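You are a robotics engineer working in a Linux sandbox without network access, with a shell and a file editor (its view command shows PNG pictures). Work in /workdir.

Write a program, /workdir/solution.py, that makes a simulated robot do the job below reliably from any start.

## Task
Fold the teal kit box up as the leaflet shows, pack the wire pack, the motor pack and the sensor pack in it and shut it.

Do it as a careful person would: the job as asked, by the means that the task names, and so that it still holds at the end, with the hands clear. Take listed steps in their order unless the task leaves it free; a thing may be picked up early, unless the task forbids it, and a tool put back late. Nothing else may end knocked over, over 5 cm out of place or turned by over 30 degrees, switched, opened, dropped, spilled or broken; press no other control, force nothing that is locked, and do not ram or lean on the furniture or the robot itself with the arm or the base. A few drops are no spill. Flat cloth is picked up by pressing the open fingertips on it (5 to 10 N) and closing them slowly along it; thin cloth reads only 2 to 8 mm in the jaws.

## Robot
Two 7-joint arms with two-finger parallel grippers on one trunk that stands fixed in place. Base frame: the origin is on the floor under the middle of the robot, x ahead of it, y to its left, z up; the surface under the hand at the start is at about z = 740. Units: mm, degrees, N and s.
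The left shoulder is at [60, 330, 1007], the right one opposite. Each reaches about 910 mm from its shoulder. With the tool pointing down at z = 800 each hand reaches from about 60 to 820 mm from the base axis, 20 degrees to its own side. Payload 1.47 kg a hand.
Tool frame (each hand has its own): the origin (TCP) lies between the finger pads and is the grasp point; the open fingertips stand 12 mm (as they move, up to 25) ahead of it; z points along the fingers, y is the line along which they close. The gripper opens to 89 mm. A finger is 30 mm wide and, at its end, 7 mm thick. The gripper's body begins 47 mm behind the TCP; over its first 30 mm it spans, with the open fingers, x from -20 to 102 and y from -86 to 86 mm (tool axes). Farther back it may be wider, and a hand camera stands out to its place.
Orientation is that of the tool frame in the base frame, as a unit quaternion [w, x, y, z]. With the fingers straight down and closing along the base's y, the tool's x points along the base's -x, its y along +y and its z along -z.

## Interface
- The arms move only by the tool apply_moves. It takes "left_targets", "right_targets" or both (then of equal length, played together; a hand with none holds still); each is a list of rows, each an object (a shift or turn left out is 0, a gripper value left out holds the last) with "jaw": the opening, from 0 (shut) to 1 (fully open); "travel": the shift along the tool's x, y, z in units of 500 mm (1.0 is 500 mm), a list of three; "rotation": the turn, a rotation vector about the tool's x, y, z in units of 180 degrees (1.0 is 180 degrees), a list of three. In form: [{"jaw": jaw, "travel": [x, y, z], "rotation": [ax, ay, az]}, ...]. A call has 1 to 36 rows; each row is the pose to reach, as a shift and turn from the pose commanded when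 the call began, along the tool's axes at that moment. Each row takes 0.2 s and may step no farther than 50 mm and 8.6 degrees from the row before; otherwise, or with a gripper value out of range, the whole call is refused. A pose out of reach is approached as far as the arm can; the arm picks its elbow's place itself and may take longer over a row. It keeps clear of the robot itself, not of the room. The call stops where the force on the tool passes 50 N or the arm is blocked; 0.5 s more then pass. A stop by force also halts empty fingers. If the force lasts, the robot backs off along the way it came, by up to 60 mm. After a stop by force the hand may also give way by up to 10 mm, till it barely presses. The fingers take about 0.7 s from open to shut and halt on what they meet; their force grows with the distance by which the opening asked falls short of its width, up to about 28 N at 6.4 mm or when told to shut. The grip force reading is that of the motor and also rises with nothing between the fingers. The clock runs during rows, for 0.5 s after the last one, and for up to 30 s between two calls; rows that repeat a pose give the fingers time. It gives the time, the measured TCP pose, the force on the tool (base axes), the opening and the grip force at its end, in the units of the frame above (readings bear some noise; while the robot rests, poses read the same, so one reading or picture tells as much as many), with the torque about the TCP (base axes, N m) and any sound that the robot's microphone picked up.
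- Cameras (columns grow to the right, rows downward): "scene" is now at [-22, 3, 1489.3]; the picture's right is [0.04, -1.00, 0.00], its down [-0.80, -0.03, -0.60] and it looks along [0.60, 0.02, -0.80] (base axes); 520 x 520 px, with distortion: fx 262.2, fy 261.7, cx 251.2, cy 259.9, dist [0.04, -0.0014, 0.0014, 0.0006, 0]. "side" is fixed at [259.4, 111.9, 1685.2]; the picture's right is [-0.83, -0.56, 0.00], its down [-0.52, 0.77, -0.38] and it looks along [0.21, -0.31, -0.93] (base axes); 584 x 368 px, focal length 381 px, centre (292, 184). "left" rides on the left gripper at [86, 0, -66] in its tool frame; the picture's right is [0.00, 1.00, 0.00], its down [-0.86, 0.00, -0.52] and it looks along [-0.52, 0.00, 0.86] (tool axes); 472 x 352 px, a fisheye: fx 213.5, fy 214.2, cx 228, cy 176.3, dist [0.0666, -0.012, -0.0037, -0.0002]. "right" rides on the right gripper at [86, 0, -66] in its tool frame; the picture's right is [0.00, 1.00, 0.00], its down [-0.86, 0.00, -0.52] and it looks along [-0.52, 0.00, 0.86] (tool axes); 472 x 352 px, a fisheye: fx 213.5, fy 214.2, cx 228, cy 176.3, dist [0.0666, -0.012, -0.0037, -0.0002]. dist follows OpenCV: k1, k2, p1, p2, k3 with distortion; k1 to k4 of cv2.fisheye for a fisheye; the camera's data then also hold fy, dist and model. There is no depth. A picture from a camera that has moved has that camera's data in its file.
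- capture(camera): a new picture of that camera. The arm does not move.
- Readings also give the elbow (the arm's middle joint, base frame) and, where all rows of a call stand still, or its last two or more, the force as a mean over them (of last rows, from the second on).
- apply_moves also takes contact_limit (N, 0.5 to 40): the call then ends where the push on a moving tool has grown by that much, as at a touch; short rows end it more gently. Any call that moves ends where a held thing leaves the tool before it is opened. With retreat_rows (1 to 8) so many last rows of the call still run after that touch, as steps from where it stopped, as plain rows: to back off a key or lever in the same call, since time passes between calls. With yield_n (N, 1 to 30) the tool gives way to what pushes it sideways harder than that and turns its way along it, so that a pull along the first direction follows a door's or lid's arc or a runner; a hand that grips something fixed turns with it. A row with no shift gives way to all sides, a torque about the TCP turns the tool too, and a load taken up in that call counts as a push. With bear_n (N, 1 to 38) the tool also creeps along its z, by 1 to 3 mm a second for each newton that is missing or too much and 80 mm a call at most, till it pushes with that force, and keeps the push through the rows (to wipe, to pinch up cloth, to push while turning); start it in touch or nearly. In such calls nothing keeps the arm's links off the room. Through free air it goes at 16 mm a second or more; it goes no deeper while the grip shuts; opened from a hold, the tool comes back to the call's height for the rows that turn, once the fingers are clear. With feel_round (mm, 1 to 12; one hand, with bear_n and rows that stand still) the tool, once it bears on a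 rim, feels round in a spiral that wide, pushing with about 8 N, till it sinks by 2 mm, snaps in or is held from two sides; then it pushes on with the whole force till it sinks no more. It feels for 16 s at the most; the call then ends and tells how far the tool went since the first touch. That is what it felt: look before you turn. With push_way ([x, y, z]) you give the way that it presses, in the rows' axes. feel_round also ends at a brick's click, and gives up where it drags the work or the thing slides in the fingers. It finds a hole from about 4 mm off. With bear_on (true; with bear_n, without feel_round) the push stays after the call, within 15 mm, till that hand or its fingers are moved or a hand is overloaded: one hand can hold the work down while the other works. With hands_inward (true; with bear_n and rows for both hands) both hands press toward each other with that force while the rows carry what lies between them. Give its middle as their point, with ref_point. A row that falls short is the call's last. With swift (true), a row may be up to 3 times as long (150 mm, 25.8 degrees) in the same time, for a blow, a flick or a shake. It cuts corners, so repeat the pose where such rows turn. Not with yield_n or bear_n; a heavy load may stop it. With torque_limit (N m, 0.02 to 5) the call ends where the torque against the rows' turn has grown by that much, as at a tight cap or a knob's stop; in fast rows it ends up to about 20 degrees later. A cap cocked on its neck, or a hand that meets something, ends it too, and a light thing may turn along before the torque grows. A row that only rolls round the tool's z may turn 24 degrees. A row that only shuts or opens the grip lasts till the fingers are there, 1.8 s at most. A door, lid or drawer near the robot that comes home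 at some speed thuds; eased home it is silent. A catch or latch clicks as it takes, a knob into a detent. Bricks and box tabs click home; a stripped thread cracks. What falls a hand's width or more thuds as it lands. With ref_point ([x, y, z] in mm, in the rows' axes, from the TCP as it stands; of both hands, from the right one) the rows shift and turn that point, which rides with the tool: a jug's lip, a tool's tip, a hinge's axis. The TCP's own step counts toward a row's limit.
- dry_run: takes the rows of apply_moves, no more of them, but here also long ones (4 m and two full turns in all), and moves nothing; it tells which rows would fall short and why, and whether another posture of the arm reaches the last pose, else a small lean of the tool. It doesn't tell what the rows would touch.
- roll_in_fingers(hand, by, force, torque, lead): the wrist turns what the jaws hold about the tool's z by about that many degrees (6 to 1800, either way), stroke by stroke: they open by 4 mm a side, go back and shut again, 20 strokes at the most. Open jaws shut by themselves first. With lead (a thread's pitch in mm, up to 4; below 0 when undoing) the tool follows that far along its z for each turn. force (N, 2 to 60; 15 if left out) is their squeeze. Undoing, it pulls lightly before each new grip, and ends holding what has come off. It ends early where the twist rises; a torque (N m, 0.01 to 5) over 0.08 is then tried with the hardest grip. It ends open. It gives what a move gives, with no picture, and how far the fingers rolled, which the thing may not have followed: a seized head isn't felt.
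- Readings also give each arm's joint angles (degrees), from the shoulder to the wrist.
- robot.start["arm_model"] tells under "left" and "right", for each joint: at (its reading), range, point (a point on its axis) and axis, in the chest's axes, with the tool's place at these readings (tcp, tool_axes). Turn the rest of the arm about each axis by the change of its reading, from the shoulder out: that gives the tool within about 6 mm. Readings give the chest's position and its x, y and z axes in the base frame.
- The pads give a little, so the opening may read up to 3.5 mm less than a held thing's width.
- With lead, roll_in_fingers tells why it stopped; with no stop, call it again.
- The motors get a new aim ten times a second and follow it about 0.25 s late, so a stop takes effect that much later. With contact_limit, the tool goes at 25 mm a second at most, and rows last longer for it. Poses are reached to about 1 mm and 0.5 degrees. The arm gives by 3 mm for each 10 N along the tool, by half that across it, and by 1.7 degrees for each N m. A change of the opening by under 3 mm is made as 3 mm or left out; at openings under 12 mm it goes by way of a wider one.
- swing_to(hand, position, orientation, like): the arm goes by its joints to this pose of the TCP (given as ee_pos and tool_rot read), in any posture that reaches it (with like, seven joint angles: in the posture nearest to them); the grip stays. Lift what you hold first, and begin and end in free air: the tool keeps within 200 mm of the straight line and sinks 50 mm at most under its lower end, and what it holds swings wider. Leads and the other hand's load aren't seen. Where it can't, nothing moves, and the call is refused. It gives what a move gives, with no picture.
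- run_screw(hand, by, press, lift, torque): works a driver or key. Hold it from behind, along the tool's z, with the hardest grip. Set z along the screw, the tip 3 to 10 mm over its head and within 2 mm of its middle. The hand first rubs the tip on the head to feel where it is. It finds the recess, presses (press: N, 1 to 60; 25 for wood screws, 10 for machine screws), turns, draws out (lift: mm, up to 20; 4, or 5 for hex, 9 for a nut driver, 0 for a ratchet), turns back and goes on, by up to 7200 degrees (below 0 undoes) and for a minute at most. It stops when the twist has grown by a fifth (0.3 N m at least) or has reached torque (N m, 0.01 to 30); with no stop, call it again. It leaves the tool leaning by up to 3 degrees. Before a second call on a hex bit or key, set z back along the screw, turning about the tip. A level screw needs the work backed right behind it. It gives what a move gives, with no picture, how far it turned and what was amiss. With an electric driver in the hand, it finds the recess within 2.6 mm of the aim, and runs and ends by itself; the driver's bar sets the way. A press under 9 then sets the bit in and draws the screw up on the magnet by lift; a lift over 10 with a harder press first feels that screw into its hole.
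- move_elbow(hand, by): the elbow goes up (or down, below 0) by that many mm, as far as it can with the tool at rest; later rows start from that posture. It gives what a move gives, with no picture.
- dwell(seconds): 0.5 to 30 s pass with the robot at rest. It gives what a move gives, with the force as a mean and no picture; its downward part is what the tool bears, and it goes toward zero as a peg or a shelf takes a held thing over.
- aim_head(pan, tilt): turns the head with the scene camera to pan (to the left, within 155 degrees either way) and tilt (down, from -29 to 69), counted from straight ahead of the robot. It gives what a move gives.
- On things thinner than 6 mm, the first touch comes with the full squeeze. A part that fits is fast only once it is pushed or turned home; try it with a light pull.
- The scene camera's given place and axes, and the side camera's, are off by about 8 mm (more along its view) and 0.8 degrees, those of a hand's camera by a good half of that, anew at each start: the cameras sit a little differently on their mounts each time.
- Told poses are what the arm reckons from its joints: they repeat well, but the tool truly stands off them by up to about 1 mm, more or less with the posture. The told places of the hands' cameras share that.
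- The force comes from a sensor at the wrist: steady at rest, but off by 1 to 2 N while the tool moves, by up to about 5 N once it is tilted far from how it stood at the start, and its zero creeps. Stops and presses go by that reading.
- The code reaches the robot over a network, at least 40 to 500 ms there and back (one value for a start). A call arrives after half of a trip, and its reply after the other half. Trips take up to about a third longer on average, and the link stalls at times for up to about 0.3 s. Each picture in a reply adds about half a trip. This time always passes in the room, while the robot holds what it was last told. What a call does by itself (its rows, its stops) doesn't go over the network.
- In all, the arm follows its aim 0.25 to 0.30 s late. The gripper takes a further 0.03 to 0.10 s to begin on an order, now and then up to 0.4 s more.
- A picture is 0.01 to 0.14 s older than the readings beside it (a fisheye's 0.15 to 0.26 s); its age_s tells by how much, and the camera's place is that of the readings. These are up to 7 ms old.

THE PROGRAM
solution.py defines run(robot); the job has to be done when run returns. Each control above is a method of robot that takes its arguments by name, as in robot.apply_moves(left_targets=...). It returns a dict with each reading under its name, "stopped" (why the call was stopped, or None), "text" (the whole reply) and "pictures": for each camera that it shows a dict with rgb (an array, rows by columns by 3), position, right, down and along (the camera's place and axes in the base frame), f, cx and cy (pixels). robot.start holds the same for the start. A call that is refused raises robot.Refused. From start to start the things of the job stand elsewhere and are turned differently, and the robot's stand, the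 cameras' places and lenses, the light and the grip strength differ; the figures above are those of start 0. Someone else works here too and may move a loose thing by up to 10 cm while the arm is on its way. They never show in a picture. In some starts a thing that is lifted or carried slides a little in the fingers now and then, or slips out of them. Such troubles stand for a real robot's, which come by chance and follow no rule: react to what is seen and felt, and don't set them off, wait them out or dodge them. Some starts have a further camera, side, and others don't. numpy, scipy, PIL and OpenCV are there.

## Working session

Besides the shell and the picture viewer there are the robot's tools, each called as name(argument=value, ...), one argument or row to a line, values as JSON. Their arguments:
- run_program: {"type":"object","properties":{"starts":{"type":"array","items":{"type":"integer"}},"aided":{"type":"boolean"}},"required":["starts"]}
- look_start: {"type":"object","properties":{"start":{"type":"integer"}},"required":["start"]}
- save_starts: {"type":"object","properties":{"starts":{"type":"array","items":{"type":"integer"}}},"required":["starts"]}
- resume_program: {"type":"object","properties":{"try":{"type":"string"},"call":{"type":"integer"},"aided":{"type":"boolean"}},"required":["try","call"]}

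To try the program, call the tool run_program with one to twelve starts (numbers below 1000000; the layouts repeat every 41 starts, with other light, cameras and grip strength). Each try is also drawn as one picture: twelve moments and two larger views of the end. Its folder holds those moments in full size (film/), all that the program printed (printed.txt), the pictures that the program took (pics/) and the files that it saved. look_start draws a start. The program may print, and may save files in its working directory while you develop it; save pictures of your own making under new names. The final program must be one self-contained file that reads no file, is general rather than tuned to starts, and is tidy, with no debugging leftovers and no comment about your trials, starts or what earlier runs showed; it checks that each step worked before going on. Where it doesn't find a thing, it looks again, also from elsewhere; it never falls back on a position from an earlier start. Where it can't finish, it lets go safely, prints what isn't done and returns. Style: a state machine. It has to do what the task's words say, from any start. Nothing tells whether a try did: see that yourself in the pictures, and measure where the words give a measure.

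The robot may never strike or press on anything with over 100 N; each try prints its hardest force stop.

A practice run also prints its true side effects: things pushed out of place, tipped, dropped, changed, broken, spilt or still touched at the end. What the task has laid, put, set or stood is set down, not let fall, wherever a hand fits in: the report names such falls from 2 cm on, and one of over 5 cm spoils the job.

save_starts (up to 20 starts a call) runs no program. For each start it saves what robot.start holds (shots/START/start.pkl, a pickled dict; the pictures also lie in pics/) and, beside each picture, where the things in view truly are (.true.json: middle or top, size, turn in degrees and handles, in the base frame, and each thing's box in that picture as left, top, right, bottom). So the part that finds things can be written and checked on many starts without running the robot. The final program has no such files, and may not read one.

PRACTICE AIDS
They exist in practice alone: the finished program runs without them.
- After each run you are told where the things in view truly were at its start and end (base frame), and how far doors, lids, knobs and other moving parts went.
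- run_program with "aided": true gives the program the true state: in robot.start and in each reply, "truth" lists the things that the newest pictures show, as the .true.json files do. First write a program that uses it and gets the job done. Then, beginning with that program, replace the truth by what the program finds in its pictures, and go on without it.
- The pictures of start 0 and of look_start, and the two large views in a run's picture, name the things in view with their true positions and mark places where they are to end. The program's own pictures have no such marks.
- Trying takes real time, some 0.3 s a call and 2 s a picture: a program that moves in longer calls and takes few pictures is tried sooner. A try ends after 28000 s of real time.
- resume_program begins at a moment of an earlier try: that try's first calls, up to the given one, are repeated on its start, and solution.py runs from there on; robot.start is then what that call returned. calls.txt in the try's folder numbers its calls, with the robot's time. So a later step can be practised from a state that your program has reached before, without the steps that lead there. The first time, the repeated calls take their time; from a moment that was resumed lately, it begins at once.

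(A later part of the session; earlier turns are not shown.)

```bash
cd /workdir && sed -n 1,370p src/f_job.py
```

```text
# ---------------------------------------------------------------- the job

class Job:
    """The states of the job. Each does one step, looks at what came of it and names the state to follow."""

    def __init__(self, robot):
        self.robot, self.arms = robot, Arms(robot)
        self.fixes = {name: np.zeros(6) for name in ("scene", *HANDS)}
        self.box, self.table = Box(Frame(400, 0, 740, 0)), None
        self.packs, self.packed = {}, {}
        self.bends, self.tries, self.vantages = {}, Counter(), cycle(VANTAGES)
        self.unsure, self.scene, self.retry = [], None, None

    # ------------------------------------------------------------ looking

    def view(self, name):
        picture = self.robot.capture(camera=name)["pictures"][name]
        return View(name, picture, self.fixes, self.arms.pose(name) if name in HANDS else None,
                    [ball for hand in HANDS if hand != name for ball in self.arms.bulk(hand)])

    def lookout(self, hand):
        """The hand's camera over the middle line of the box, at the hand's own end of it, looking inwards."""
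        side, yaw = HANDS[hand], wrap(2 * self.box.frame.yaw) / 2
        distance = 285 if side < 0 and self.unsure == ["flap"] else 225
        height = 240 if side < 0 and Lid.rise(self.box) > 10 else 180
        eye = Frame(*self.box.frame.world((0, -40, 0)), yaw).world((0, distance * side, 0))
        pose = Frame(*eye, np.clip(yaw + 90 * side, -90, 90)).pose((-100, 0, height), leaning(EX, 10), EX, 20)
        return pose.shifted(self.arms.into_reach(hand, pose.p))

    def expect(self, angles):
        """Notes how creases should stand after the work that is begun; the next look measures them."""
        self.box = self.box.folded(angles)
        self.unsure = [name for name in PANELS if name in angles or name in self.unsure]

    def measure(self, views, box):
        """Fits the box's place to the views, and the creases that were worked on."""
        if "lid" in self.unsure:
            box = scan_lid(views, fit_box(views, box, without=COVER), self.table)
        else:
            box = fit_box(views, box)
            for name in self.unsure:
                box = scan_crease(views, box, name)
        return fit_box(views, box, self.unsure, reaches=(4, 3, 2))

    def look(self, *guesses):
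        """Measures the box with both hands' cameras; returns the loose packs that show."""
        self.arms.travel({hand: self.lookout(hand) for hand in HANDS})
        views = [self.view(hand) for hand in HANDS]
        box = max((self.measure(views, guess) for guess in (self.box, *guesses)), key=lambda b: agreement(views, b))
        need(agreement(views, box) > 0.52, "the box isn't where it was")
        self.box, self.unsure = box, []
        return self.spot_packs(views)

    def glance(self, hand):
        """Makes sure from where the hand is that the box has stayed put."""
        views = [self.view(hand)]
        box = fit_box(views, self.box, reaches=(6, 3, 2), slack=(3, 3, 1))
        need(agreement(views, box) > 0.4 and norm(box.frame.o - self.box.frame.o) < 8, "the box has moved")
        self.box = box

    def unwind(self, spread=260):
        """Draws the arms up and aside into their plain posture, from which their elbows don't crowd each other."""
        arms, z = self.arms, self.box.frame.o[2]
        goals = {hand: Frame(400, spread * side, z, 0).pose((0, 0, 330), DOWN, EX, 40) for hand, side in HANDS.items()}
        with suppress(Setback):
            arms.travel({hand: q.shifted(UP * max(0, z + 280 - q.p[2])) for hand, q in arms.told.items()})
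            arms.travel({hand: Pose(goals[hand].p, q.R, 40) for hand, q in arms.told.items()})
        for hand in HANDS:
            arms.swing(hand, goals[hand])

    def overlook(self):
        """Takes the head's picture, each time from another vantage."""
        pan, tilt, spread = next(self.vantages)
        self.unwind(spread)
        self.arms.take(self.robot.aim_head(pan=pan, tilt=tilt))
        self.scene = self.view("scene")

    def spot(self, view, name, radius):
        """Looks for a pack round its last place, on the table or on the card; for one that is lost, all over."""
        if name not in self.packs:
            return find_pack(view, self.box, name, self.box.frame.o, 600)
        near = vec(*self.packs[name].o[:2], self.box.frame.o[2])
        on_card = np.isfinite(self.box.crossings(near + UP * 200, near[None])).any()
        return find_pack(view, self.box, name, near + UP * CARD * on_card, radius)

    def spot_packs(self, views):
        """Notes where the loose packs are, by the view that shows each best; returns those that were seen."""
        seen = {}
        for name in PACKS:
            if name not in self.packed:
                sightings = [s for view in views if (s := self.spot(view, name, 150)) and s[1] < 9]
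                if sightings:
                    seen[name] = min(sightings, key=lambda s: s[1])[0]
        self.packs.update(seen)
        return seen

    # ------------------------------------------------------------ moving things

    def easiest(self, choices):
        """Of pairs of a hand and its poses, the one that is easiest to reach."""
        def effort(choice):
            hand, poses = choice
            headings = np.unwrap([heading(q.R[:, 0]) for q in poses], period=360)
            return (max(self.arms.strain(hand, q.p, h) for q, h in zip(poses, headings))
                    + 0.03 * np.abs(headings).max() + 0.01 * norm(poses[0].p - self.arms.shoulders[hand]))
        return min(choices, key=effort)

    def route(self, goal):
        """The box's way to the goal, drawn back from the leaflet where it turns."""
        now, pivot = self.box.frame, vec(0, -50, 0)
        change, frames = wrap(goal.yaw - now.yaw), []
        for t in np.linspace(0, 1, 5 + int(abs(change) / 7)):
            yaw = now.yaw + change * t
            o = now.world(pivot) * (1 - t) + goal.world(pivot) * t - turn(UP, yaw) @ pivot
            corners = np.concatenate(Box(Frame(*o, yaw), self.box.angles).outlines())
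            back = max(0, 8 - self.table.headroom(corners).min()) if 0 < t < 1 else 0
            frames.append(Frame(*o - self.table.frame.way(EX) * back, yaw))
        return frames

    def settle(self, station):
        """Slides the box to where the hands can work on it, and puts aside the packs that are in the way."""
        for _ in range(10):
            goal = station.best(self.table, self.arms, self.box.frame)
            route = self.route(goal)
            needed = [goal.world(station.room)] + [o for f in route for o in Box(f, self.box.angles).outlines()]
            if blocking := self.packs_near(needed, 8):
                self.put_aside(blocking, self.table.clear_of(needed))
            elif goal is self.box.frame:
                return
            elif any(self.box.angles[f"{side} side"] > 70 for side in SIDES):
                self.slide(route)
            else:
                self.drag(goal)
            self.look()
        raise Setback("the box can't be brought to its place")

    def slide(self, route):
        """Slides the box by a standing side wall."""
        walls = [sx for side, sx in SIDES.items() if self.box.angles[f"{side} side"] > 70]
        hand, poses = self.easiest([(hand, [f.pose((87.5 * sx, 0, 30), DOWN, EY * way, CARD) for f in route])
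                                    for hand in HANDS for sx in walls for way in (1, -1)])
        self.approach(hand, poses[0].opened(30).shifted(UP * 70))
        self.glance(hand)
        need(not self.arms.bumps(hand, poses[0].opened(30)), "a finger landed on the wall")
        self.arms.move(hand, poses[0].opened(0), rest=3)
        need(1 < self.arms.pose(hand).opening < 6, "the grip on the wall failed")
        self.box = Box(route[-1], self.box.angles)
        self.arms.move(hand, *[q.opened(0).shifted(UP * 0.5) for q in poses], poses[-1].opened(0), step=15, rest=1)
        self.arms.move(hand, poses[-1].opened(30), rest=2)
        self.arms.lift_off(hand, 80)

    def drag(self, goal):
        """Drags the flat blank towards the goal under the fingertips, which trail so that they don't dig in."""
        now = self.box.frame
        track = Frame(*now.o, heading(goal.o - now.o))
        stroke = track.way(EX * min(1.2 * norm(goal.o - now.o) + 10, 100))
        hand, (spot,) = self.easiest([(hand, [track.pose(UP * (CARD + 7 * sind(20)), leaning(EX, 20), EY * way, 0)])
                                      for hand in HANDS for way in (1, -1)])
        self.approach(hand, spot.shifted(UP * 70))
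        self.arms.press(hand, spot, 14)
        self.box = Box(Frame(*now.o + stroke * 0.72, now.yaw), self.box.angles)
        self.arms.move(hand, self.arms.told[hand].shifted(stroke), step=4.5)
        self.arms.lift_off(hand, 80)

    def approach(self, hand, pose):
        """Takes the hand to the pose, and the other one out of its way."""
        aside = Frame(270, -560 * HANDS[hand], self.box.frame.o[2], 0).pose((0, 0, 260), DOWN, EX, 40)
        self.arms.travel({hand: pose, other(hand): aside})

    def packs_near(self, outlines, gap):
        free = self.table.clear_of(outlines)
        return [name for name, frame in self.packs.items()
                if self.table.chart.read(free, pack_rim(name, frame)).min() < gap]

    def room_around(self, name):
        """How far each place on the table is from the other packs and from the box's standing walls."""
        others = [pack_rim(n, frame) for n, frame in self.packs.items() if n != name]
        others += [self.box.frame.world(rim) for rim in self.packed.values()]
        walls = [o for o in self.box.outlines() if o[:, 2].max() > self.box.frame.o[2] + 8]
        return np.minimum(self.table.clear_of(others), self.table.clear_of(walls) - 5)

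    def mouth(self, name, grip):
        """The opening that just fits round the pack, which is wider for a grip that comes askew."""
        skew = abs((heading(grip.R[:, 0]) - self.packs[name].yaw + 45) % 90 - 45)
        return (grip.opening + 30 * sind(skew)) / cosd(skew)

    def grips(self, name, turns):
        """The ways to grip the pack, each with the room that the hand has; a tight grip moves off the middle."""
        free = self.room_around(name)

        def room(q):
            half = self.mouth(name, q) / 2 + 13
            fingers = q.tip + vec(*product((-15, 0, 15), (-half, half), [0])) @ q.R.T
            body = q.p + vec((112, -30, -55), (112, 30, -55), (0, -88, -70), (0, 88, -70)) @ q.R.T
            return min(self.table.chart.read(free, fingers).min() - 1,
                       self.table.headroom(np.vstack([body, fingers])).min())

        for angle, way in product(turns, (1, -1)):
            span, camera = PACKS[name][0 if angle == 90 else 1], turn(UP, angle) @ EX * way
            if span < OPEN - 15:
                grip = max((self.packs[name].pose(camera * off + UP * GRIP_HEIGHT, DOWN, camera, span)
                            for off in ((0,) if angle % 90 else (0, -9, 9))), key=lambda q: min(room(q), 3))
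                yield room(grip), grip

    def best_grip(self, name, turns, burdens=None):
        """The hand that suits best and has failed least, the room for its grip, and that grip."""
        def drawback(choice):
            hand, room, q = choice
            yaw = heading(q.R[:, 0])
            return (500 * (room <= 0) + 3 * max(0, 15 - room) + self.arms.strain(hand, q.p, yaw)
                    + 0.05 * abs(yaw + 20 * HANDS[hand]) + 0.02 * norm(q.p - self.arms.shoulders[hand])
                    + 4 * (self.mouth(name, q) - q.opening) + 8 * self.tries[name, hand]
                    + (burdens[hand] if burdens else 0))

        return min(((hand, *grip) for grip in self.grips(name, turns) for hand in HANDS), key=drawback)

    def draw_in(self, name):
        """Pulls the pack closer with the shut fingers behind it, if it lies beyond the reach of an upright hand."""
        arms, pack = self.arms, self.packs[name]
        hand = min(HANDS, key=lambda h: norm(pack.o - arms.shoulders[h]))
        ray = Frame(*arms.shoulders[hand][:2], pack.o[2], heading(pack.o - arms.shoulders[hand]))
        if ray.local(pack.o)[0] > 690:
            poses = [ray.pose((r, 0, 11), leaning(-EX, (r - 670) / 4.2), EY * HANDS[hand], 0)
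                     for r in np.linspace(ray.local(pack_rim(name, pack))[:, 0].max() + 30, 675, 6)]
            self.approach(hand, poses[0].shifted(UP * 70))
            need(not arms.bumps(hand, poses[0]), f"a finger landed on the {name}")
            self.packs[name] = Frame(*ray.world((640, 0, 0)), pack.yaw)
            arms.move(hand, *poses, poses[-1].shifted(ray.way(EX * 12)), step=12)
            arms.lift_off(hand, 90)

    def sight(self, name, hand, grip):
        """Finds the pack anew from close above the grip, and from other places if it doesn't show well there.

        Over the card, the hand stands back so that its camera looks down between the walls."""
        stand_back = 45 * (self.packs[name].o[2] > self.box.frame.o[2] + 1)
        hover = grip.opened(min(OPEN, grip.opening + 30)).shifted(UP * 90 - grip.R[:, 0] * stand_back)
        others = [hover.shifted(self.table.frame.way((-back, 0, back / 4))) for back in (50, 100)]
        found, misfit = None, 6.5
        for pose in (hover, *[q.shifted(self.arms.into_reach(hand, q.p)) for q in others]):
            self.approach(hand, pose)
            if (seen := self.spot(self.view(hand), name, 170)) and seen[1] < misfit:
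                found, misfit = seen
            if misfit < 2.5:
                break
        need(found, f"the {name} isn't where it was")
        self.packs[name] = found

    def pick(self, name, turns, burdens=None):
        """Takes the pack; returns the hand and its grip on the pack."""
        self.draw_in(name)
        hand, room, grip = self.best_grip(name, turns, burdens)
        self.tries[name, hand] += 1
        for _ in range(3):
            self.sight(name, hand, planned := grip)
            room, grip = min(self.grips(name, turns), key=lambda way: norm(planned.swivel(way[1])))
            if grip.near(planned, 20, 20):
                break
        need(room > 0, f"there is no room to grip the {name}")
        mouth = self.mouth(name, grip)
        around = grip.opened(min(OPEN, mouth + 10 + 2 * min(room, 7)))
        self.approach(hand, around.shifted(UP * 70))
        need(not self.arms.bumps(hand, around), f"a finger landed on the {name}")
        self.arms.move(hand, grip.opened(grip.opening - 6), rest=4)
        need(self.arms.holding(hand) and self.arms.pose(hand).opening < mouth + 3, f"the grip on the {name} failed")
        return hand, grip

    def set_down(self, name, hand, target, level):
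        """Takes the held pack at that level over to the target pose and sets it down there by touch."""
        tight, here = target.opened(target.opening - 6), self.arms.told[hand]
        self.arms.move(hand, here.shifted(UP * (level - here.p[2])), step=20, carrying=True)
        self.arms.travel({hand: tight.shifted(UP * (level - target.p[2]))}, carrying=True)
        need(self.arms.holding(hand), f"the {name} slipped out")
        self.arms.bumps(hand, tight.shifted(DOWN * 4), step=8, carrying=True)
        landed = self.arms.pose(hand)
        need(self.arms.holding(hand), f"the {name} slipped out")
        need(landed.p[2] < target.p[2] + 14, f"the {name} met something on its way down")
        self.arms.move(hand, landed.opened(landed.opening + 8.5), rest=2)
        self.arms.lift_off(hand, 90)

    def carry(self, name, hand, grip, target):
        """Sets the held pack down at the target; where that fails, back where it came from."""
        level, off_middle = grip.p[2] + 64, (grip.tip - self.packs[name].o) @ grip.R[:, 0]
        try:
            self.set_down(name, hand, target.shifted(target.R[:, 0] * off_middle), level)
        except Setback:
            if self.arms.holding(hand):
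                self.set_down(name, hand, grip, level)
            raise
        self.tries[name, hand] -= 1

    def parking(self, name, hand, free):
        """The effort for that hand of taking the pack to the nearest place that is out of the way, and the place."""
        table, points, reach = self.table, self.table.chart.points, np.hypot(*PACKS[name][:2]) / 2
        margin = np.min([free - reach - 15, self.room_around(name) - reach - 28,
                         table.footing(points) - reach - 5, table.headroom(points) - reach - 55,
                         table.headroom(points + table.frame.way((125, 0, 85)))], 0)
        effort = (4 * np.maximum(0, -margin) + self.arms.strain(hand, points, 0)
                  + 0.04 * np.linalg.norm(points - self.packs[name].o, axis=-1))
        return effort.min(), Frame(*points[np.unravel_index(effort.argmin(), effort.shape)], table.frame.yaw)

    def put_aside(self, names, free):
        """Moves the one of these packs that is easiest to grip out of the way."""
        name = max(names, key=lambda n: self.best_grip(n, ANY_TURN)[1])
        hand, grip = self.pick(name, ANY_TURN, {hand: self.parking(name, hand, free)[0] for hand in HANDS})
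        _, place = self.parking(name, hand, free)
        self.carry(name, hand, grip, place.pose((0, 0, GRIP_HEIGHT), DOWN, EX, grip.opening))
        self.packs[name] = Frame(*place.o, place.yaw + (90 if grip.opening > PACKS[name][1] else 0))

    # ------------------------------------------------------------ folding

    def short_of(self, name, angle):
        """Whether a panel needs more folding; each time that it was bent again, a little less will do."""
        return self.box.angles[name] < angle - 1.5 * max(0, self.tries[name] - 1)

    def fold_up(self, name, aim, holder, spot, camera, stage, wait=10):
        """Folds a panel up while the other hand holds the card down, further each time that it falls short."""
        worker, angle = other(holder), self.box.angles[name]
        at, out, length = FOLDS[name]
        end = 12 + aim / 0.64
        if name in self.bends and angle > 40:
            end, wait = min(self.bends[name] + (aim - angle) / 0.64, end + 5), 2 * wait
        self.arms.travel({holder: spot.shifted(UP * 80), worker: stage})
        self.arms.raise_elbows()
        self.arms.press(holder, spot, 38)
        self.arms.travel({worker: Crease(self.box.frame, at, out, camera, length).pad(length + 6, 100, 45, 6)})
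        self.glance(worker)
        crease = Crease(self.box.frame, at, out, camera, length)
        self.expect({name: aim} | {child: self.box.angles[child] for child in PANELS if PANELS[child].parent == name})
        if angle < 17:
            crease.pry(self.arms, worker, 72)
        else:
            self.arms.move(worker, crease.pad(length + 6, 100, 0, 12))
        self.bends[name] = end
        self.tries[name] += 1
        crease.overbend(self.arms, worker, max(26, angle - 10), end, wait)
        self.arms.move(worker, stage.opened(0))
        self.arms.lift_off(holder, 100)

    def fold_across(self, name, aim):
        """Folds a side or a wing with whichever hand reaches it better."""
        (x, y, _), (hold, lean), frame = FOLDS[name][0], HOLDS[name], self.box.frame
        worker = min(either_hand(name),
                     key=lambda way: self.arms.effort(way, frame.o, frame.yaw) + (way[0][0] == "left"))[0][0]
        camera = EY * HANDS[worker] * np.sign(cosd(frame.yaw))
        spot = frame.pose((hold, y, CARD + 7 * sind(lean)), leaning(-camera, lean), EX if lean else -camera, 0)
        stage = frame.pose(vec(np.sign(x) * 60, y, 130) + camera * 170, DOWN, camera, 45)
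        self.unwind()
        self.fold_up(name, aim, other(worker), spot, camera, stage)

    def twist_ear(self, hand, side, end):
        """Straddles the ear with the fingers and swings it round its upright crease."""
        sx, sy, name = SIDES[side], ENDS[end], f"{side} {end} ear"
        start = self.box.angles[name] if self.box.angles[name] > 20 else 0

        def at(angle, z=36, opening=7):
            way = vec(-sx * sind(angle), sy * cosd(angle), 0)
            hinge = vec(sx * np.interp(angle, [90, 140], [87, 83]), 68 * sy, z)
            return self.box.frame.pose(hinge + way * 42, DOWN, -sx * way, opening)

        self.arms.travel({hand: at(start - 12, 100, 60)})
        self.glance(hand)
        need(not self.arms.bumps(hand, at(start - 12, 36, 60)), f"a finger landed on the {name}")
        self.expect({name: 82, f"{side} side": 85})
        self.arms.move(hand, at(start, 36, 30), at(start), rest=2)
        self.arms.move(hand, *map(at, np.linspace(start, 152, 12)[1:]), step=15)
        self.arms.wait(2)
        self.arms.move(hand, at(130), at(110), at(85), at(78, 36, 20), at(78, 100, 20), step=20)

    def hold_flat(self, hand, x, y):
        """Holds the flat card down with the fingers apart, so that it can't turn."""
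```

```bash
cd /workdir && sed -n 370,724p src/f_job.py
```

```text
        """Holds the flat card down with the fingers apart, so that it can't turn."""
        spot = self.box.frame.pose((x, y, CARD), DOWN, EX, 75)
        self.arms.travel({hand: spot.shifted(UP * 90), other(hand): self.lookout(other(hand))})
        self.arms.press(hand, spot, 25)

    def hold_floor(self):
        """The right hand holds the floor down, leaning clear of the left hand's work on the front."""
        spot = self.box.frame.pose((0, -40, CARD + 7 * sind(20)), leaning(-EY, 20), EX, 0)
        self.arms.travel({"right": spot.shifted(UP * 90), "left": self.box.frame.pose((0, 160, 130), DOWN, EX, 45)})
        self.arms.press("right", spot, 36)
        self.glance("left")

    def roll_over(self, crease):
        """Keeps the front wall upright with one finger while the other rolls the inner wall over and down."""
        def vee(inner, front, rho):
            r, z = crease.face(front, rho)
            dr = r - (51 * cosd(front) - 7 + 32 * cosd(inner) + 1.5 * sind(inner))
            dz = 1.5 + 51 * sind(front) + 32 * sind(inner) - 1.5 * cosd(inner) - z
            return crease.pad(r, z, np.hypot(dr, dz), heading((dr, dz)))

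        self.arms.move("left", crease.pad(62, 10, 85, 35), rest=1)
        self.arms.resync("left")
        idle = self.arms.force("left")
        self.arms.move("left", *[crease.pad(*crease.face(a, 42), 85, 35) for a in np.linspace(18, 90, 11)],
                       step=6, rest=2)
        self.arms.move("left", crease.pad(*crease.face(92, 42), 56, 35), step=2.5, rest=2)
        for rows in (((165, 94, 42), (178, 93, 41)), ((188, 92, 38), (198, 92, 35)),
                     ((208, 91, 31), (218, 90, 27)), ((228, 90, 23), (240, 90, 19))):
            self.arms.move("left", *[vee(*row) for row in rows], step=4)
            borne, lag = self.arms.force("left") - idle, self.arms.pose("left").opening - vee(*rows[-1]).opening
            need(borne[2] < 20 and lag < 10, "the inner wall is stuck on the ears")

    def pinch_home(self, crease):
        """Squeezes the inner wall to the front wall, and again at each tab unless both are heard to click."""
        arms = self.arms

        def pinch(tilt, opening, depth=31):
            return crease.pad(1.5 - depth * sind(tilt), 53 - depth * cosd(tilt), opening, tilt)

        arms.heard = ""
        arms.move("left", pinch(-4, 34, 27), pinch(-13, 31, 29), step=5)
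        for _ in range(5):
            arms.move("left", pinch(-13, 27), rest=1)
            for tilt, opening in ((-11, 23), (-9, 20), (-7, 17), (-5, 14), (-3, 11)):
                arms.move("left", pinch(tilt, opening).opened(0), rest=1)
            if arms.pose("left").opening < 13:
                break
        arms.move("left", pinch(-8, 14).opened(0), rest=1)
        for x in (-40, 40):
            if arms.heard.count("click") < 2:
                beside = pinch(-8, 14).shifted(crease.frame.way(EX * x))
                arms.move("left", pinch(-8, 26), beside.opened(26), step=12, rest=1)
                arms.move("left", beside.opened(0), rest=4)
        arms.move("left", crease.pad(21.5, 22, 50, 0), rest=2)

    def push_lid(self):
        """Pushes the lid up and over while the front wall is held down, and takes it between the fingers.

        A lid that is creased already is pushed at its hinge, or its wings would come down on the ears."""
        arms, rise = self.arms, Lid.rise(self.box)
        arms.travel({"left": Lid(self.box.frame).on_wall.shifted(UP * 40),
                     "right": self.box.frame.pose((0, -290, 180), leaning(-EY, 55), EX, 0)})
        self.glance("left")
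        lid, low = Lid(self.box.frame), np.clip(rise - 10, 20, 26)
        arms.press("left", lid.on_wall, 22, sink=2.8)
        held = arms.force("left")[2]
        self.expect({"back wall": 48, "lid": 30, "flap": 62})
        if rise < 60:
            need(not arms.bumps("right", lid.push(low, 0, 62, 165), lid.push(low, 0, 62)), "a finger met the lid's end")
            for row in ((38, 3, 62), (50, 10, 58), (70, 12, 54), (90, 14, 54), (90, 30, 54, 85), (90, 45, 54, 65)):
                arms.move("right", lid.push(*row), step=12)
                need(arms.force("left")[2] > held - 14, "the box slid out from under the hand")
            arms.move("right", lid.clamp(46, 5), step=8)
        else:
            arms.move("right", lid.back.pad(100, 50, 0, 57))
            arms.move("right", *[lid.back.pad(r, 47, opening, 57) for r, opening in ((5.5, 0), (2, 25), (2, 80))],
                      step=8, rest=3)
        arms.move("right", lid.clamp(48), step=8, rest=2)
        arms.lift_off("left", 12)
        arms.move("left", arms.told["left"].shifted(lid.frame.way((0, 90, 30))))

    def tuck_flap(self, rows):
        """Bends the flap in with the left hand's fingertips while the right hand lowers it behind the front wall."""
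        arms, frame, lid = self.arms, self.box.frame, Lid(self.box.frame)
        arms.move("right", lid.clamp(rows[0][0] - 8), lid.clamp(rows[0][0]), step=8, rest=1)
        arms.travel({"left": frame.pose((0, 150, 130), leaning(EY, 40), EX, 0)})
        arms.move("left", lid.tuck(*rows[0], gap=20))
        arms.move("left", lid.tuck(*rows[0]), step=4)
        for row in rows:
            arms.play({"left": arms.path("left", [lid.tuck(*row)], 4),
                       "right": arms.path("right", [lid.clamp(row[0] + 3)], 2)})
        arms.move("left", *[arms.told["left"].shifted(frame.way(d)) for d in ((0, 30, 10), (0, 90, 50))], step=15)

    # ------------------------------------------------------------ states

    def survey(self):
        self.overlook()
        box = fit_box([self.scene], search_box(self.scene, self.box, range(0, 360, 5)), reaches=(5, 3, 2))
        need(agreement([self.scene], box) > 0.55, "the flat box doesn't show")
        self.box = box
        return "calibrate"

    def calibrate(self):
        """Feels for the table's height, then finds how the cameras sit by looking at the blank from all round."""
        views, frame = [self.scene], self.box.frame
        middle = Frame(*frame.world((0, -30, 0)), 0)
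        toucher, _ = self.easiest([(hand, [middle.pose((0, 0, 0), DOWN, EX, 0)]) for hand in HANDS])
        for hand in (toucher, other(toucher)):
            for shift, yaw, height in ((0, 85, 130), (0, -85, 130), (0, 0, 200), (170, 0, 170)):
                place = middle.o + self.arms.into_reach(hand, middle.o) + EY * shift * HANDS[hand]
                place = Frame(*place + self.arms.into_reach(hand, place),
                              heading(place - self.arms.shoulders[hand]) / 2 + yaw)
                self.approach(hand, place.pose((0, 0, height), DOWN, EX, OPEN))
                views.append(self.view(hand))
            if hand == toucher:
                self.arms.travel({hand: middle.pose((0, 0, 45), DOWN, EX, 0)})
                need(self.arms.bumps(hand, middle.pose((0, 0, -30), DOWN, EX, 0), step=4), "the table isn't felt")
                self.arms.lift_off(hand, 10)
                self.arms.press(hand, self.arms.told[hand].shifted(DOWN * 11), 15)
                frame = Frame(*frame.o[:2], self.arms.pose(hand).tip[2] - CARD, frame.yaw)
                self.arms.lift_off(hand, 150)
        box = search_box(views[3], Box(frame), range(-4, 5, 2))
        box = fit_box(views[1:], box, calibrate=True, reaches=(12, 8, 5, 3))
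        box = fit_box(views, box, calibrate=True, reaches=(8, 5, 3, 2, 2))
        need(all(agreement([view], box) > 0.5 for view in views), "the views of the blank disagree")
        self.box, self.table = box, Table(self.scene, box)
        self.spot_packs([self.scene])
        self.spot_packs(views[3::4] + views[4::4])
        return "fold_sides"

    def fold_sides(self):
        todo = [name for name in ("near side", "far side") if self.short_of(name, 82)]
        if not todo:
            return "turn_ears"
        name = min(todo, key=lambda n: FIRST_SIDE[n].bother(self.table, self.arms, self.box.frame))
        self.settle(WALLS if len(todo) == 1 else FIRST_SIDE[name])
        self.fold_across(name, 89)
        self.look()
        return "fold_sides"

    def turn_ears(self):
        for end, worker, spot in (("back", "right", (45, 128)), ("front", "left", (0, -190))):
            todo = [side for side in SIDES if self.box.angles[f"{side} {end} ear"] < 65]
            if todo:
                self.settle(WALLS)
                self.hold_flat(other(worker), *spot)
                for side in todo:
                    self.twist_ear(worker, side, end)
                self.arms.lift_off(other(worker), 100)
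                self.look()
                return "turn_ears"
        return "roll_front"

    def roll_front(self):
        """Breaks the wall top's crease while the front lies flat, so that it will hook over the ears."""
        if self.box.angles["wall top"] > 60 or self.box.angles["front wall"] > 12:
            return "square_sides"
        self.settle(WALLS)
        self.hold_floor()
        flat = self.box.angles["wall top"] < 28
        self.expect({"wall top": 83})
        if flat:
            Crease(self.box.frame, (0, 124.5, 0), EY, EX, 54).pry(self.arms, "left", 80, push=10, wait=2)
        Crease(self.box.frame, (0, 124.5, 2), EY, EX, 52).overbend(self.arms, "left", 24, 158, 6, (0, 0), 12)
        self.box = self.box.folded({"inner wall": 5})
        self.arms.lift_off("right", 100)
        self.look()
        return "roll_front"

    def square_sides(self):
        """Nudges the sides upright again, or their ears would stand too high for the front to roll over them."""
        if self.box.angles["front wall"] > 80:
            return "pack"
        self.settle(WALLS)
        self.hold_flat("right", 0, -190)
        for side, sx in SIDES.items():
            beside = self.box.frame.pose((122 * sx, 20, 39), DOWN, EY, 0)
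            self.arms.travel({"left": beside.shifted(UP * 60)})
            need(not self.arms.bumps("left", beside), f"a finger landed on the {side} side")
            self.expect({f"{side} side": 89})
            self.tries[f"{side} side"] += 1
            self.arms.move("left", beside.shifted(self.box.frame.way(EX * -23 * sx)), step=6, rest=5)
            self.arms.move("left", beside, beside.shifted(UP * 60), step=20)
        self.arms.lift_off("right", 100)
        self.look()
        return "square_sides" if any(self.short_of(f"{side} side", 85) for side in SIDES) else "lock_front"

    def lock_front(self):
        """Raises the front wall and pinches the inner wall down over the ears until its tabs click in."""
        self.hold_floor()
        crease, before = Crease(self.box.frame, (0, 71.5, 0), EY, EX, 59), self.box.angles
        self.expect({"front wall": 30})
        if before["front wall"] < 20:
            need(crease.pry(self.arms, "left", 55, push=10, opening=85, tilt=20), "the front wall wasn't lifted")
        sprung = {name: before[name] for name in LOCKED} | {"front wall": 45, "inner wall": 45}
        self.expect(sprung)
        self.roll_over(crease)
        self.pinch_home(crease)
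        self.arms.lift_off("left", 90)
        self.arms.lift_off("right", 100)
        self.box, self.unsure = self.box.folded(LOCKED), ["front wall"]
        self.look()
        if self.box.angles["front wall"] <= 80:
            self.expect(sprung)
            raise Setback("the inner wall's tabs didn't catch")
        return "pack"

    def pack(self):
        """Sets the packs side by side across the tray, sharing out the room that is left."""
        todo = [name for name in PACKS if name not in self.packed]
        if not todo:
            return "fold_wings"
        name = todo[0]
        need(name in self.packs, f"the {name} doesn't show")
        if self.best_grip(name, [PACKING_TURNS[name]])[1] < 2:
            crowd = self.packs_near([pack_rim(name, self.packs[name])], 24)
            self.put_aside(crowd, self.table.clear_of(self.box.outlines()) - 30)
            return "pack"
        taken = max((rim[:, 0].max() for rim in self.packed.values()), default=-80)
        gap = (80 - taken - sum(PACKS[n][1] for n in todo)) / (len(todo) + 1)
        berth = vec(max(-46, taken + gap + PACKS[name][1] / 2), 0, CARD)
        hand, grip = self.pick(name, [PACKING_TURNS[name]])
        camera = EX if PACKING_TURNS[name] else -EY * HANDS[hand]
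        self.carry(name, hand, grip, self.box.frame.pose(berth + UP * GRIP_HEIGHT, DOWN, camera, grip.opening))
        self.packs[name] = Frame(*self.box.frame.world(berth), 0)
        need(name in self.look(), f"the {name} doesn't show in the box")
        rim = self.box.frame.local(pack_rim(name, self.packs[name]))
        need(rim[:, 0].max() < berth[0] + PACKS[name][1] / 2 + 9 and np.abs(rim[:, 1]).max() < 60
             and rim[:, 0].min() > -81, f"the {name} lies out of its place")
        self.packed[name] = rim
        del self.packs[name]
        return "pack"

    def fold_wings(self):
        todo = [name for name in ("near wing", "far wing") if self.short_of(name, 85)]
        if not todo:
            return "fold_flap"
        self.settle(WINGS)
        self.fold_across(todo[0], 90)
        self.look()
        return "fold_wings"

    def fold_flap(self):
        if not self.short_of("flap", 45):
            return "raise_lid"
        self.settle(WINGS)
        frame = self.box.frame
        self.fold_up("flap", 64, "left", frame.pose((0, -145, CARD + 7 * sind(15)), leaning(EY, 15), EX, 0), EX,
                     frame.pose((0, -330, 130), DOWN, EX, 45), wait=5)
        self.look()
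        return "fold_flap"

    def raise_lid(self):
        """Breaks the back wall's crease by lifting the lid at a wing, so that a hand gets under it."""
        if Lid.rise(self.box) < 60:
            self.settle(LID)
        arms, lid, rise = self.arms, Lid(self.box.frame), Lid.rise(self.box)
        if rise > 27:
            return "shut_lid"
        now, hold = (self.box.angles["back wall"], self.box.angles["lid"]), self.packed["sensor pack"][:, 0].mean()
        arms.travel({"left": lid.on_pack(hold).shifted(UP * 80), "right": lid.wing(*now, 24, 50).shifted(UP * 50)})
        arms.press("left", lid.on_pack(hold), 20)
        self.glance("right")
        lid = Lid(self.box.frame)
        need(not arms.bumps("right", lid.wing(*now, 24, 50), lid.wing(*now, 24)), "a finger landed on the wing")
        arms.move("right", lid.wing(*now, 0), rest=3)
        need(1.5 < arms.pose("right").opening < 6, "the grip on the wing failed")
        self.expect({"back wall": 30, "lid": 0})
        arms.move("right", *[lid.wing(a, 0, 0) for a in np.linspace(rise + 5, 74, 8)], step=12)
        arms.wait(6)
        arms.move("right", *[lid.wing(a, 0, 0) for a in (63, 50, 38)], step=15)
        arms.move("right", lid.wing(38, 0, 24), rest=2)
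        arms.move("right", lid.wing(38, 0, 24, 70))
        arms.lift_off("left", 90)
        self.look()
        return "raise_lid"

    def shut_lid(self):
        """Pushes the lid over, tucks the flap in and presses the lid home."""
        arms, angle = self.arms, self.box.angles["back wall"] + self.box.angles["lid"] - 90
        if angle < 52:
            self.push_lid()
        else:
            around = Lid(self.box.frame).clamp(min(angle - 6, 64), 8)
            arms.travel({"right": around.shifted(UP * 80)})
            arms.move("right", around, step=12)
        self.expect(SHUT)
        self.tuck_flap(TUCK if angle < 66 else TUCK[-3:])
        lid = Lid(self.box.frame)
        arms.move("right", *map(lid.clamp, (87, 92, 94)), step=2, rest=1)
        arms.wait(8)
        arms.move("right", lid.clamp(85, 8), step=5)
        arms.move("right", arms.told["right"].shifted(self.box.frame.way((0, -50, 100))))
        return "check"

    def check(self):
        """Gives the lid time to spring back, and sees that it doesn't."""
        self.arms.wait(10)
        self.look()
        return "done" if self.box.angles["back wall"] + self.box.angles["lid"] > 172 else "raise_lid"

    def recover(self):
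        """Lets go and finds the box and the packs anew."""
        self.let_go()
        if self.table:
            self.overlook()
            scene, self.packs = [self.scene], {}
            shapes = [self.box, *map(self.box.folded, LID_SHAPES if "lid" in self.unsure else ())]
            found = max((fit_box(scene, search_box(self.scene, shape, range(-45, 46, 5)), reaches=(5, 3, 2))
                         for shape in shapes), key=lambda box: agreement(scene, box))
            if agreement(scene, found) > max(0.5, agreement(scene, self.box) + 0.2):
                self.box, found = found, self.box
            self.spot_packs(scene)
            self.look(found)
        return self.retry

    def let_go(self):
        """Opens a hand that grips something, and draws both hands back and up."""
        for hand in HANDS:
            here = self.arms.pose(hand)
            if self.arms.holding(hand) or 1.5 < here.opening < 12:
                self.arms.move(hand, here.opened(min(OPEN, here.opening + 15)), rest=3)
            rise = self.box.frame.o[2] + 150 - here.tip[2]
            if rise > 0:
                here, back = here.opened(self.arms.told[hand].opening), here.R[:, 2] * [-60, -60, 0]
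                self.arms.move(hand, here.shifted(UP * 3), here.shifted(UP * rise + back), step=25)


STEPS = {"survey": "find the flat box", "calibrate": "measure it", "fold_sides": "fold up the sides",
         "turn_ears": "turn in the ears", "roll_front": "crease the front",
         "square_sides": "set the sides upright", "lock_front": "lock the front wall",
         "pack": "put the packs in", "fold_wings": "fold the lid's wings", "fold_flap": "fold the lid's flap",
         "raise_lid": "raise the back wall", "shut_lid": "shut the lid", "check": "see that it stays shut"}
RETRY_FROM = {"calibrate": "survey", "lock_front": "turn_ears", "shut_lid": "raise_lid"}
MOST_VISITS = 10


def run(robot):
    job, state, visits = Job(robot), "survey", Counter()
    while state != "done" and visits[state] < MOST_VISITS:
        visits[state] += 1
        try:
            state = getattr(job, state)()
        except (Setback, robot.Refused) as trouble:
            print(f"Setback in {state}: {trouble}")
            if state != "recover":
                job.retry = RETRY_FROM.get(state, state)
            state = "recover"
    if state == "done":
        print("The box is folded, packed and shut.")
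        return
    with suppress(Setback, robot.Refused):
        job.let_go()
    first = list(STEPS).index(job.retry if state == "recover" else state)
    print("Not done: " + ", ".join(list(STEPS.values())[first:]) + ".")
```

```bash
cd /workdir && cat src/d_room.py; cat src/a_base.py | sed -n 1,132p
```

```text
# ---------------------------------------------------------------- the table

class Table:
    """The table's near left corner as a frame (x away from the robot, y to the left), and what stands on it."""

    DEPTH, LENGTH = 545, 940

    def __init__(self, view, box):
        self.frame = self.find_corner(view, box)
        self.chart = Chart(self.frame, (-260, 560), (-1000, 260), 4.0)
        self.leaflet = self.find_leaflet(view, box)

    @staticmethod
    def shades(view, chart):
        """The plane's log brightness and hue, and where they can be judged: off the box and the packs."""
        rgb, seen = view.flatten(view.rgb, chart)
        kit = sum(view.flatten(mask, chart)[0] for mask in view.colours.values()) > 0.3
        logs = np.log(cv2.GaussianBlur(rgb, (0, 0), 1.0) + 8)
        return logs.mean(2), logs[..., 0] - logs[..., 2], seen & (chart.clearance(kit) > 12)

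    def find_corner(self, view, box):
        chart = Chart(Frame(*box.frame.o, 0), (-720, 721), (-720, 721), 4.0)
        light, hue, valid = self.shades(view, chart)
        ring = valid & chart.paint(box.outlines(), 45) & (light > np.percentile(light[valid], 40))
        like = (np.abs(hue - np.median(hue[ring])) < 0.13) & (np.abs(light - np.median(light[ring])) < 0.45)
        layers, middle = np.dstack([light, hue, valid, like]).astype(np.float32), len(light) // 2

        def steps(yaw):
            turned = cv2.warpAffine(layers, cv2.getRotationMatrix2D((middle, middle), -yaw, 1), light.shape)
            return [self.step_map(np.swapaxes(turned, 0, axis)[::way]) for axis, way in ((0, 1), (1, -1))]

        def near_edge(yaw):
            merit = steps(yaw)[0][middle - 85:middle, middle - 100:middle + 100].sum(1)
            return merit.max(), yaw, middle - 85 + merit.argmax()

        rough = max(near_edge(yaw) for yaw in range(-60, 61, 2))[1]
        _, yaw, row = max(near_edge(rough + d) for d in np.arange(-1.5, 1.6, 0.5))
        merit = steps(yaw)[1][:middle - 25, row + 5:row + 80].mean(1)
        strong = np.flatnonzero(merit > 0.7 * merit.max())
        column = strong[strong > strong[-1] - 4].mean()
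        return Frame(*Frame(*box.frame.o, yaw).world(vec(row - middle, middle - column, 0) * chart.step), yaw)

    @staticmethod
    def step_map(layers):
        """How clearly the table begins at each cell, going down the rows."""
        before, after = np.roll(layers, 2, 0), np.roll(layers, -2, 0)
        step = np.abs(after[..., 0] - before[..., 0]) + 1.5 * np.abs(after[..., 1] - before[..., 1])
        top = np.roll(layers[..., 3], -5, 0) * np.roll(layers[..., 3], -8, 0)
        return np.minimum(step / 0.15, 0.9 + step / 5) * np.minimum(before[..., 2], after[..., 2]) * top

    def find_leaflet(self, view, box):
        """The foot line of the leaflet's stand, which faces the near edge: its depth and its two ends."""
        light, _, _ = self.shades(view, self.chart)
        x, y, _ = np.moveaxis(self.chart.places, -1, 0)
        packs = sum(view.flatten(view.colours[name], self.chart)[0] for name in PACKS) > 0.3
        free = ~self.chart.paint(box.outlines(), 20) & (self.chart.clearance(packs) > 20)
        free &= view.pixels(self.chart.points)[1] & (x > 200) & (y < -30) & (y > -900)
        rough = (np.hypot(*np.gradient(light)) > 0.02) & free
        rough = cv2.morphologyEx(rough.astype(np.uint8), cv2.MORPH_CLOSE, np.ones((15, 15), np.uint8))
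        rough = cv2.morphologyEx(rough, cv2.MORPH_OPEN, np.ones((8, 40), np.uint8))
        count, labels, stats, _ = cv2.connectedComponentsWithStats(rough)
        need(count > 1, "the leaflet doesn't show")
        stand = labels == 1 + stats[1:, cv2.CC_STAT_AREA].argmax()
        depth = x[stand].min()
        foot = stand & (x < depth + 60)
        return depth, y[foot].min(), y[foot].max()

    def clear_of(self, outlines):
        """How far each place on the table is from these outlines."""
        return self.chart.clearance(self.chart.paint(outlines))

    def footing(self, points):
        """How far each point lies inside the table's free edges; the top's front face looks like more table."""
        x, y, _ = np.moveaxis(self.frame.local(points), -1, 0)
        return np.min([x - 15, -y, self.LENGTH + y], 0)

    def headroom(self, points):
        """How far each point keeps from the wall behind the table and from the leaflet, which leans back."""
        x, y, z = np.moveaxis(self.frame.local(points), -1, 0)
        depth, right, left = self.leaflet
        return np.minimum(self.DEPTH - x, np.max([depth + 8 + 0.6 * z - x, y - left + 15, right + 15 - y], 0))


class Station:
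    """What a stage of the work asks of the box's place, in the box's frame.

    'carried' must lie on the table and 'room' be free. Each task lists the ways to do it, and each way
    the wrists' places: hand, x, y and the camera's heading. A station that isn't 'turned' keeps the box's heading."""

    def __init__(self, carried, room, tasks, turned=True):
        self.carried, self.room = (np.array([(x, y, 0.0) for x, y in points]) for points in (carried, room))
        self.tasks, self.turned = tasks, turned

    def cost(self, table, arms, origins, yaw):
        M, slant = turn(UP, yaw), abs(wrap(yaw - table.frame.yaw))
        off = np.maximum(0, -table.footing(origins[..., None, :] + self.carried @ M.T)).max(-1)
        foul = np.maximum(0, -table.headroom(origins[..., None, :] + self.room @ M.T)).max(-1)
        strains = [np.min([arms.effort(way, origins, yaw) for way in task], 0) for task in self.tasks]
        return np.sqrt((3 * off) ** 2 + (4 * foul) ** 2 + sum(strains)) + 5 * self.turned * max(0, slant - 33)

    def best(self, table, arms, now):
        """The place for the box, which is the present one if that will do."""
        origins = Chart(table.frame, (60, 330), (-700, -60), 5.0).points.reshape(-1, 3)
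        detour = (0.02 if self.turned else 0.3) * np.linalg.norm(origins - now.o, axis=1)
        choices = []
        for yaw in table.frame.yaw + np.arange(-30, 31, 3) if self.turned else [now.yaw]:
            costs = np.mean([self.cost(table, arms, origins + d, yaw) for d in (EX * 8, EX * -8, EY * 8, EY * -8)], 0)
            i = np.argmin(costs + detour)
            choices.append((costs[i] + detour[i] + 0.3 * abs(yaw - table.frame.yaw), costs[i], Frame(*origins[i], yaw)))
        _, cost, frame = min(choices, key=lambda choice: choice[0])
        return now if self.cost(table, arms, now.o, now.yaw) < cost + (12 if self.turned else 30) else frame

    def bother(self, table, arms, now):
        """The cost at the best place, and that of getting there."""
        place = self.best(table, arms, now)
        return self.cost(table, arms, place.o, place.yaw) + 0.3 * norm(place.o - now.o)


def either_hand(name):
    """The two ways to fold a side or wing. The cameras point to the hands' own sides, but a leaning hand's ahead."""
    (x, y, _), (hold, lean) = FOLDS[name][0], HOLDS[name]
    return [[(a, 2 * x, y, 90 * HANDS[a]), (b, hold, y + 270 * sind(lean) * HANDS[b], 0 if lean else 90 * HANDS[b])]
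            for a, b in permutations(HANDS)]


FIRST_SIDE = {f"{side} side": Station(carried=[(150 * sx, -12), (150 * sx, 12), (-70 * sx, 0)],
                                      room=[(180 * sx, -20), (180 * sx, 20), (130 * sx, 0)],
                                      tasks=[either_hand(f"{side} side")], turned=False)
              for side, sx in SIDES.items()}
WALLS = Station(carried=[(-145, -20), (-145, 20), (150, 0), (-20, 195), (20, 195), (-20, -235)],
                room=[(-165, -135), (-165, 135), (-25, 215), (25, 215), (165, 135), (165, 0), (165, -135),
                      (130, -240), (70, -305), (-70, -305), (-130, -240)],
                tasks=[either_hand("near side"), either_hand("far side"),
                       [[("right", -87, -110, -90), ("right", 87, -110, 90), ("left", 45, 128, 0)]],
                       [[("left", -87, 110, 90), ("left", 87, 110, -90), ("right", 0, -190, 0)]]])
WINGS = Station(carried=[(-138, -225), (-138, -185), (-86, 75), (86, 75)],
                room=[(-90, 75), (90, 75), (155, -180), (155, -230), (70, -330), (-70, -330), (-155, -205)],
                tasks=[either_hand("near wing"), either_hand("far wing"),
                       [[("right", 0, -340, 0), ("left", 0, -80, 0)]]])
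LID = Station(carried=[(-90, -200), (-86, 75), (86, 75)],
              room=[(-90, 75), (120, 75), (120, -305), (-90, -305)],
              tasks=[[[("right", -82, -370, 90), ("right", -82, 76, 90), ("right", 0, -505, 0)]],
                     [[("left", 0, 285, -90), ("left", 0, 324, 0)]]])
"""Folds the teal kit box up, packs the three packs into it and shuts it.

The head's camera finds the flat blank, and the hands' cameras follow it through the work by fitting a model of
its panels to what they see. Units are mm, degrees and N."""

import re
from collections import Counter
from contextlib import suppress
from itertools import cycle, permutations, product

import cv2
import numpy as np
from scipy.ndimage import map_coordinates
from scipy.optimize import least_squares
from scipy.spatial.transform import Rotation

EX, EY, UP = np.eye(3)
DOWN = -UP
OPEN = 88.8
HANDS = {"left": 1, "right": -1}


# ---------------------------------------------------------------- geometry

def vec(*v):
    return np.array(v, float)


def norm(v):
    return float(np.linalg.norm(v))


def unit(v):
    return np.asarray(v, float) / norm(v)


def sind(a):
    return np.sin(np.radians(a))


def cosd(a):
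    return np.cos(np.radians(a))


def wrap(a):
    return (a + 180) % 360 - 180


def heading(v):
    return np.degrees(np.arctan2(v[1], v[0]))


def other(hand):
    return "left" if hand == "right" else "right"


def turn(axis, degrees):
    return Rotation.from_rotvec(unit(axis) * np.radians(degrees)).as_matrix()


def leaning(toward, angle):
    """The way the fingers point when the hand leans over towards that side."""
    return DOWN * cosd(angle) - np.asarray(toward) * sind(angle)


def inside(outline, points, margin=0.0):
    """Which points lie within a convex outline, grown by the margin."""
    edges = np.roll(outline, -1, 0) - outline
    normals = edges[:, ::-1] * [1, -1] / np.linalg.norm(edges, axis=1)[:, None]
    normals *= np.sign(((outline - outline.mean(0)) * normals).sum(1))[:, None]
    return (points[..., :2] @ normals.T - (outline * normals).sum(1) <= margin).all(-1)


def tip_reach(opening):
    """How far the fingertips stand ahead of the TCP; the fingers swing on 55 mm links."""
    return np.sqrt(55.0 ** 2 - (35.5 - (OPEN - min(opening, OPEN)) / 2) ** 2) - 30.0


class Pose:
    """A hand's TCP, its axes (as columns) and its opening."""

    def __init__(self, p, R, opening):
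        self.p, self.R, self.opening = np.asarray(p, float), R, opening

    @property
    def tip(self):
        return self.p + self.R[:, 2] * tip_reach(self.opening)

    def shifted(self, d):
        return Pose(self.p + d, self.R, self.opening)

    def opened(self, opening):
        return Pose(self.p, self.R, opening)

    def swivel(self, goal):
        return Rotation.from_matrix(self.R.T @ goal.R).as_rotvec()

    def near(self, goal, distance, angle):
        return norm(goal.p - self.p) < distance and np.degrees(norm(self.swivel(goal))) < angle

    def between(self, goal, t):
        return Pose(self.p + (goal.p - self.p) * t, self.R @ Rotation.from_rotvec(self.swivel(goal) * t).as_matrix(),
                    self.opening + (goal.opening - self.opening) * t)

    def towards(self, goal, step, least=1):
        """Evenly spaced poses from here (left out) to the goal."""
        n = int(np.ceil(max(least, norm(goal.p - self.p) / step - 1e-6, np.degrees(norm(self.swivel(goal))) / 7)))
        return [self.between(goal, t) for t in np.arange(1, n + 1) / n]


class Frame:
    """A level frame with its origin on the table."""

    def __init__(self, x, y, z, yaw):
        self.o, self.yaw, self.M = vec(x, y, z), wrap(yaw), turn(UP, yaw)

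    def world(self, p):
        return self.o + np.asarray(p, float) @ self.M.T

    def local(self, p):
        return (np.asarray(p, float) - self.o) @ self.M

    def way(self, d):
        return self.M @ np.asarray(d, float)

    def pose(self, tip, fingers, camera, opening):
        """The pose that puts the middle between the fingertips at 'tip'."""
        z, x = unit(self.way(fingers)), self.way(camera)
        x = unit(x - z * (x @ z))
        return Pose(self.world(tip) - z * tip_reach(opening), np.column_stack([x, np.cross(z, x), z]), opening)
```

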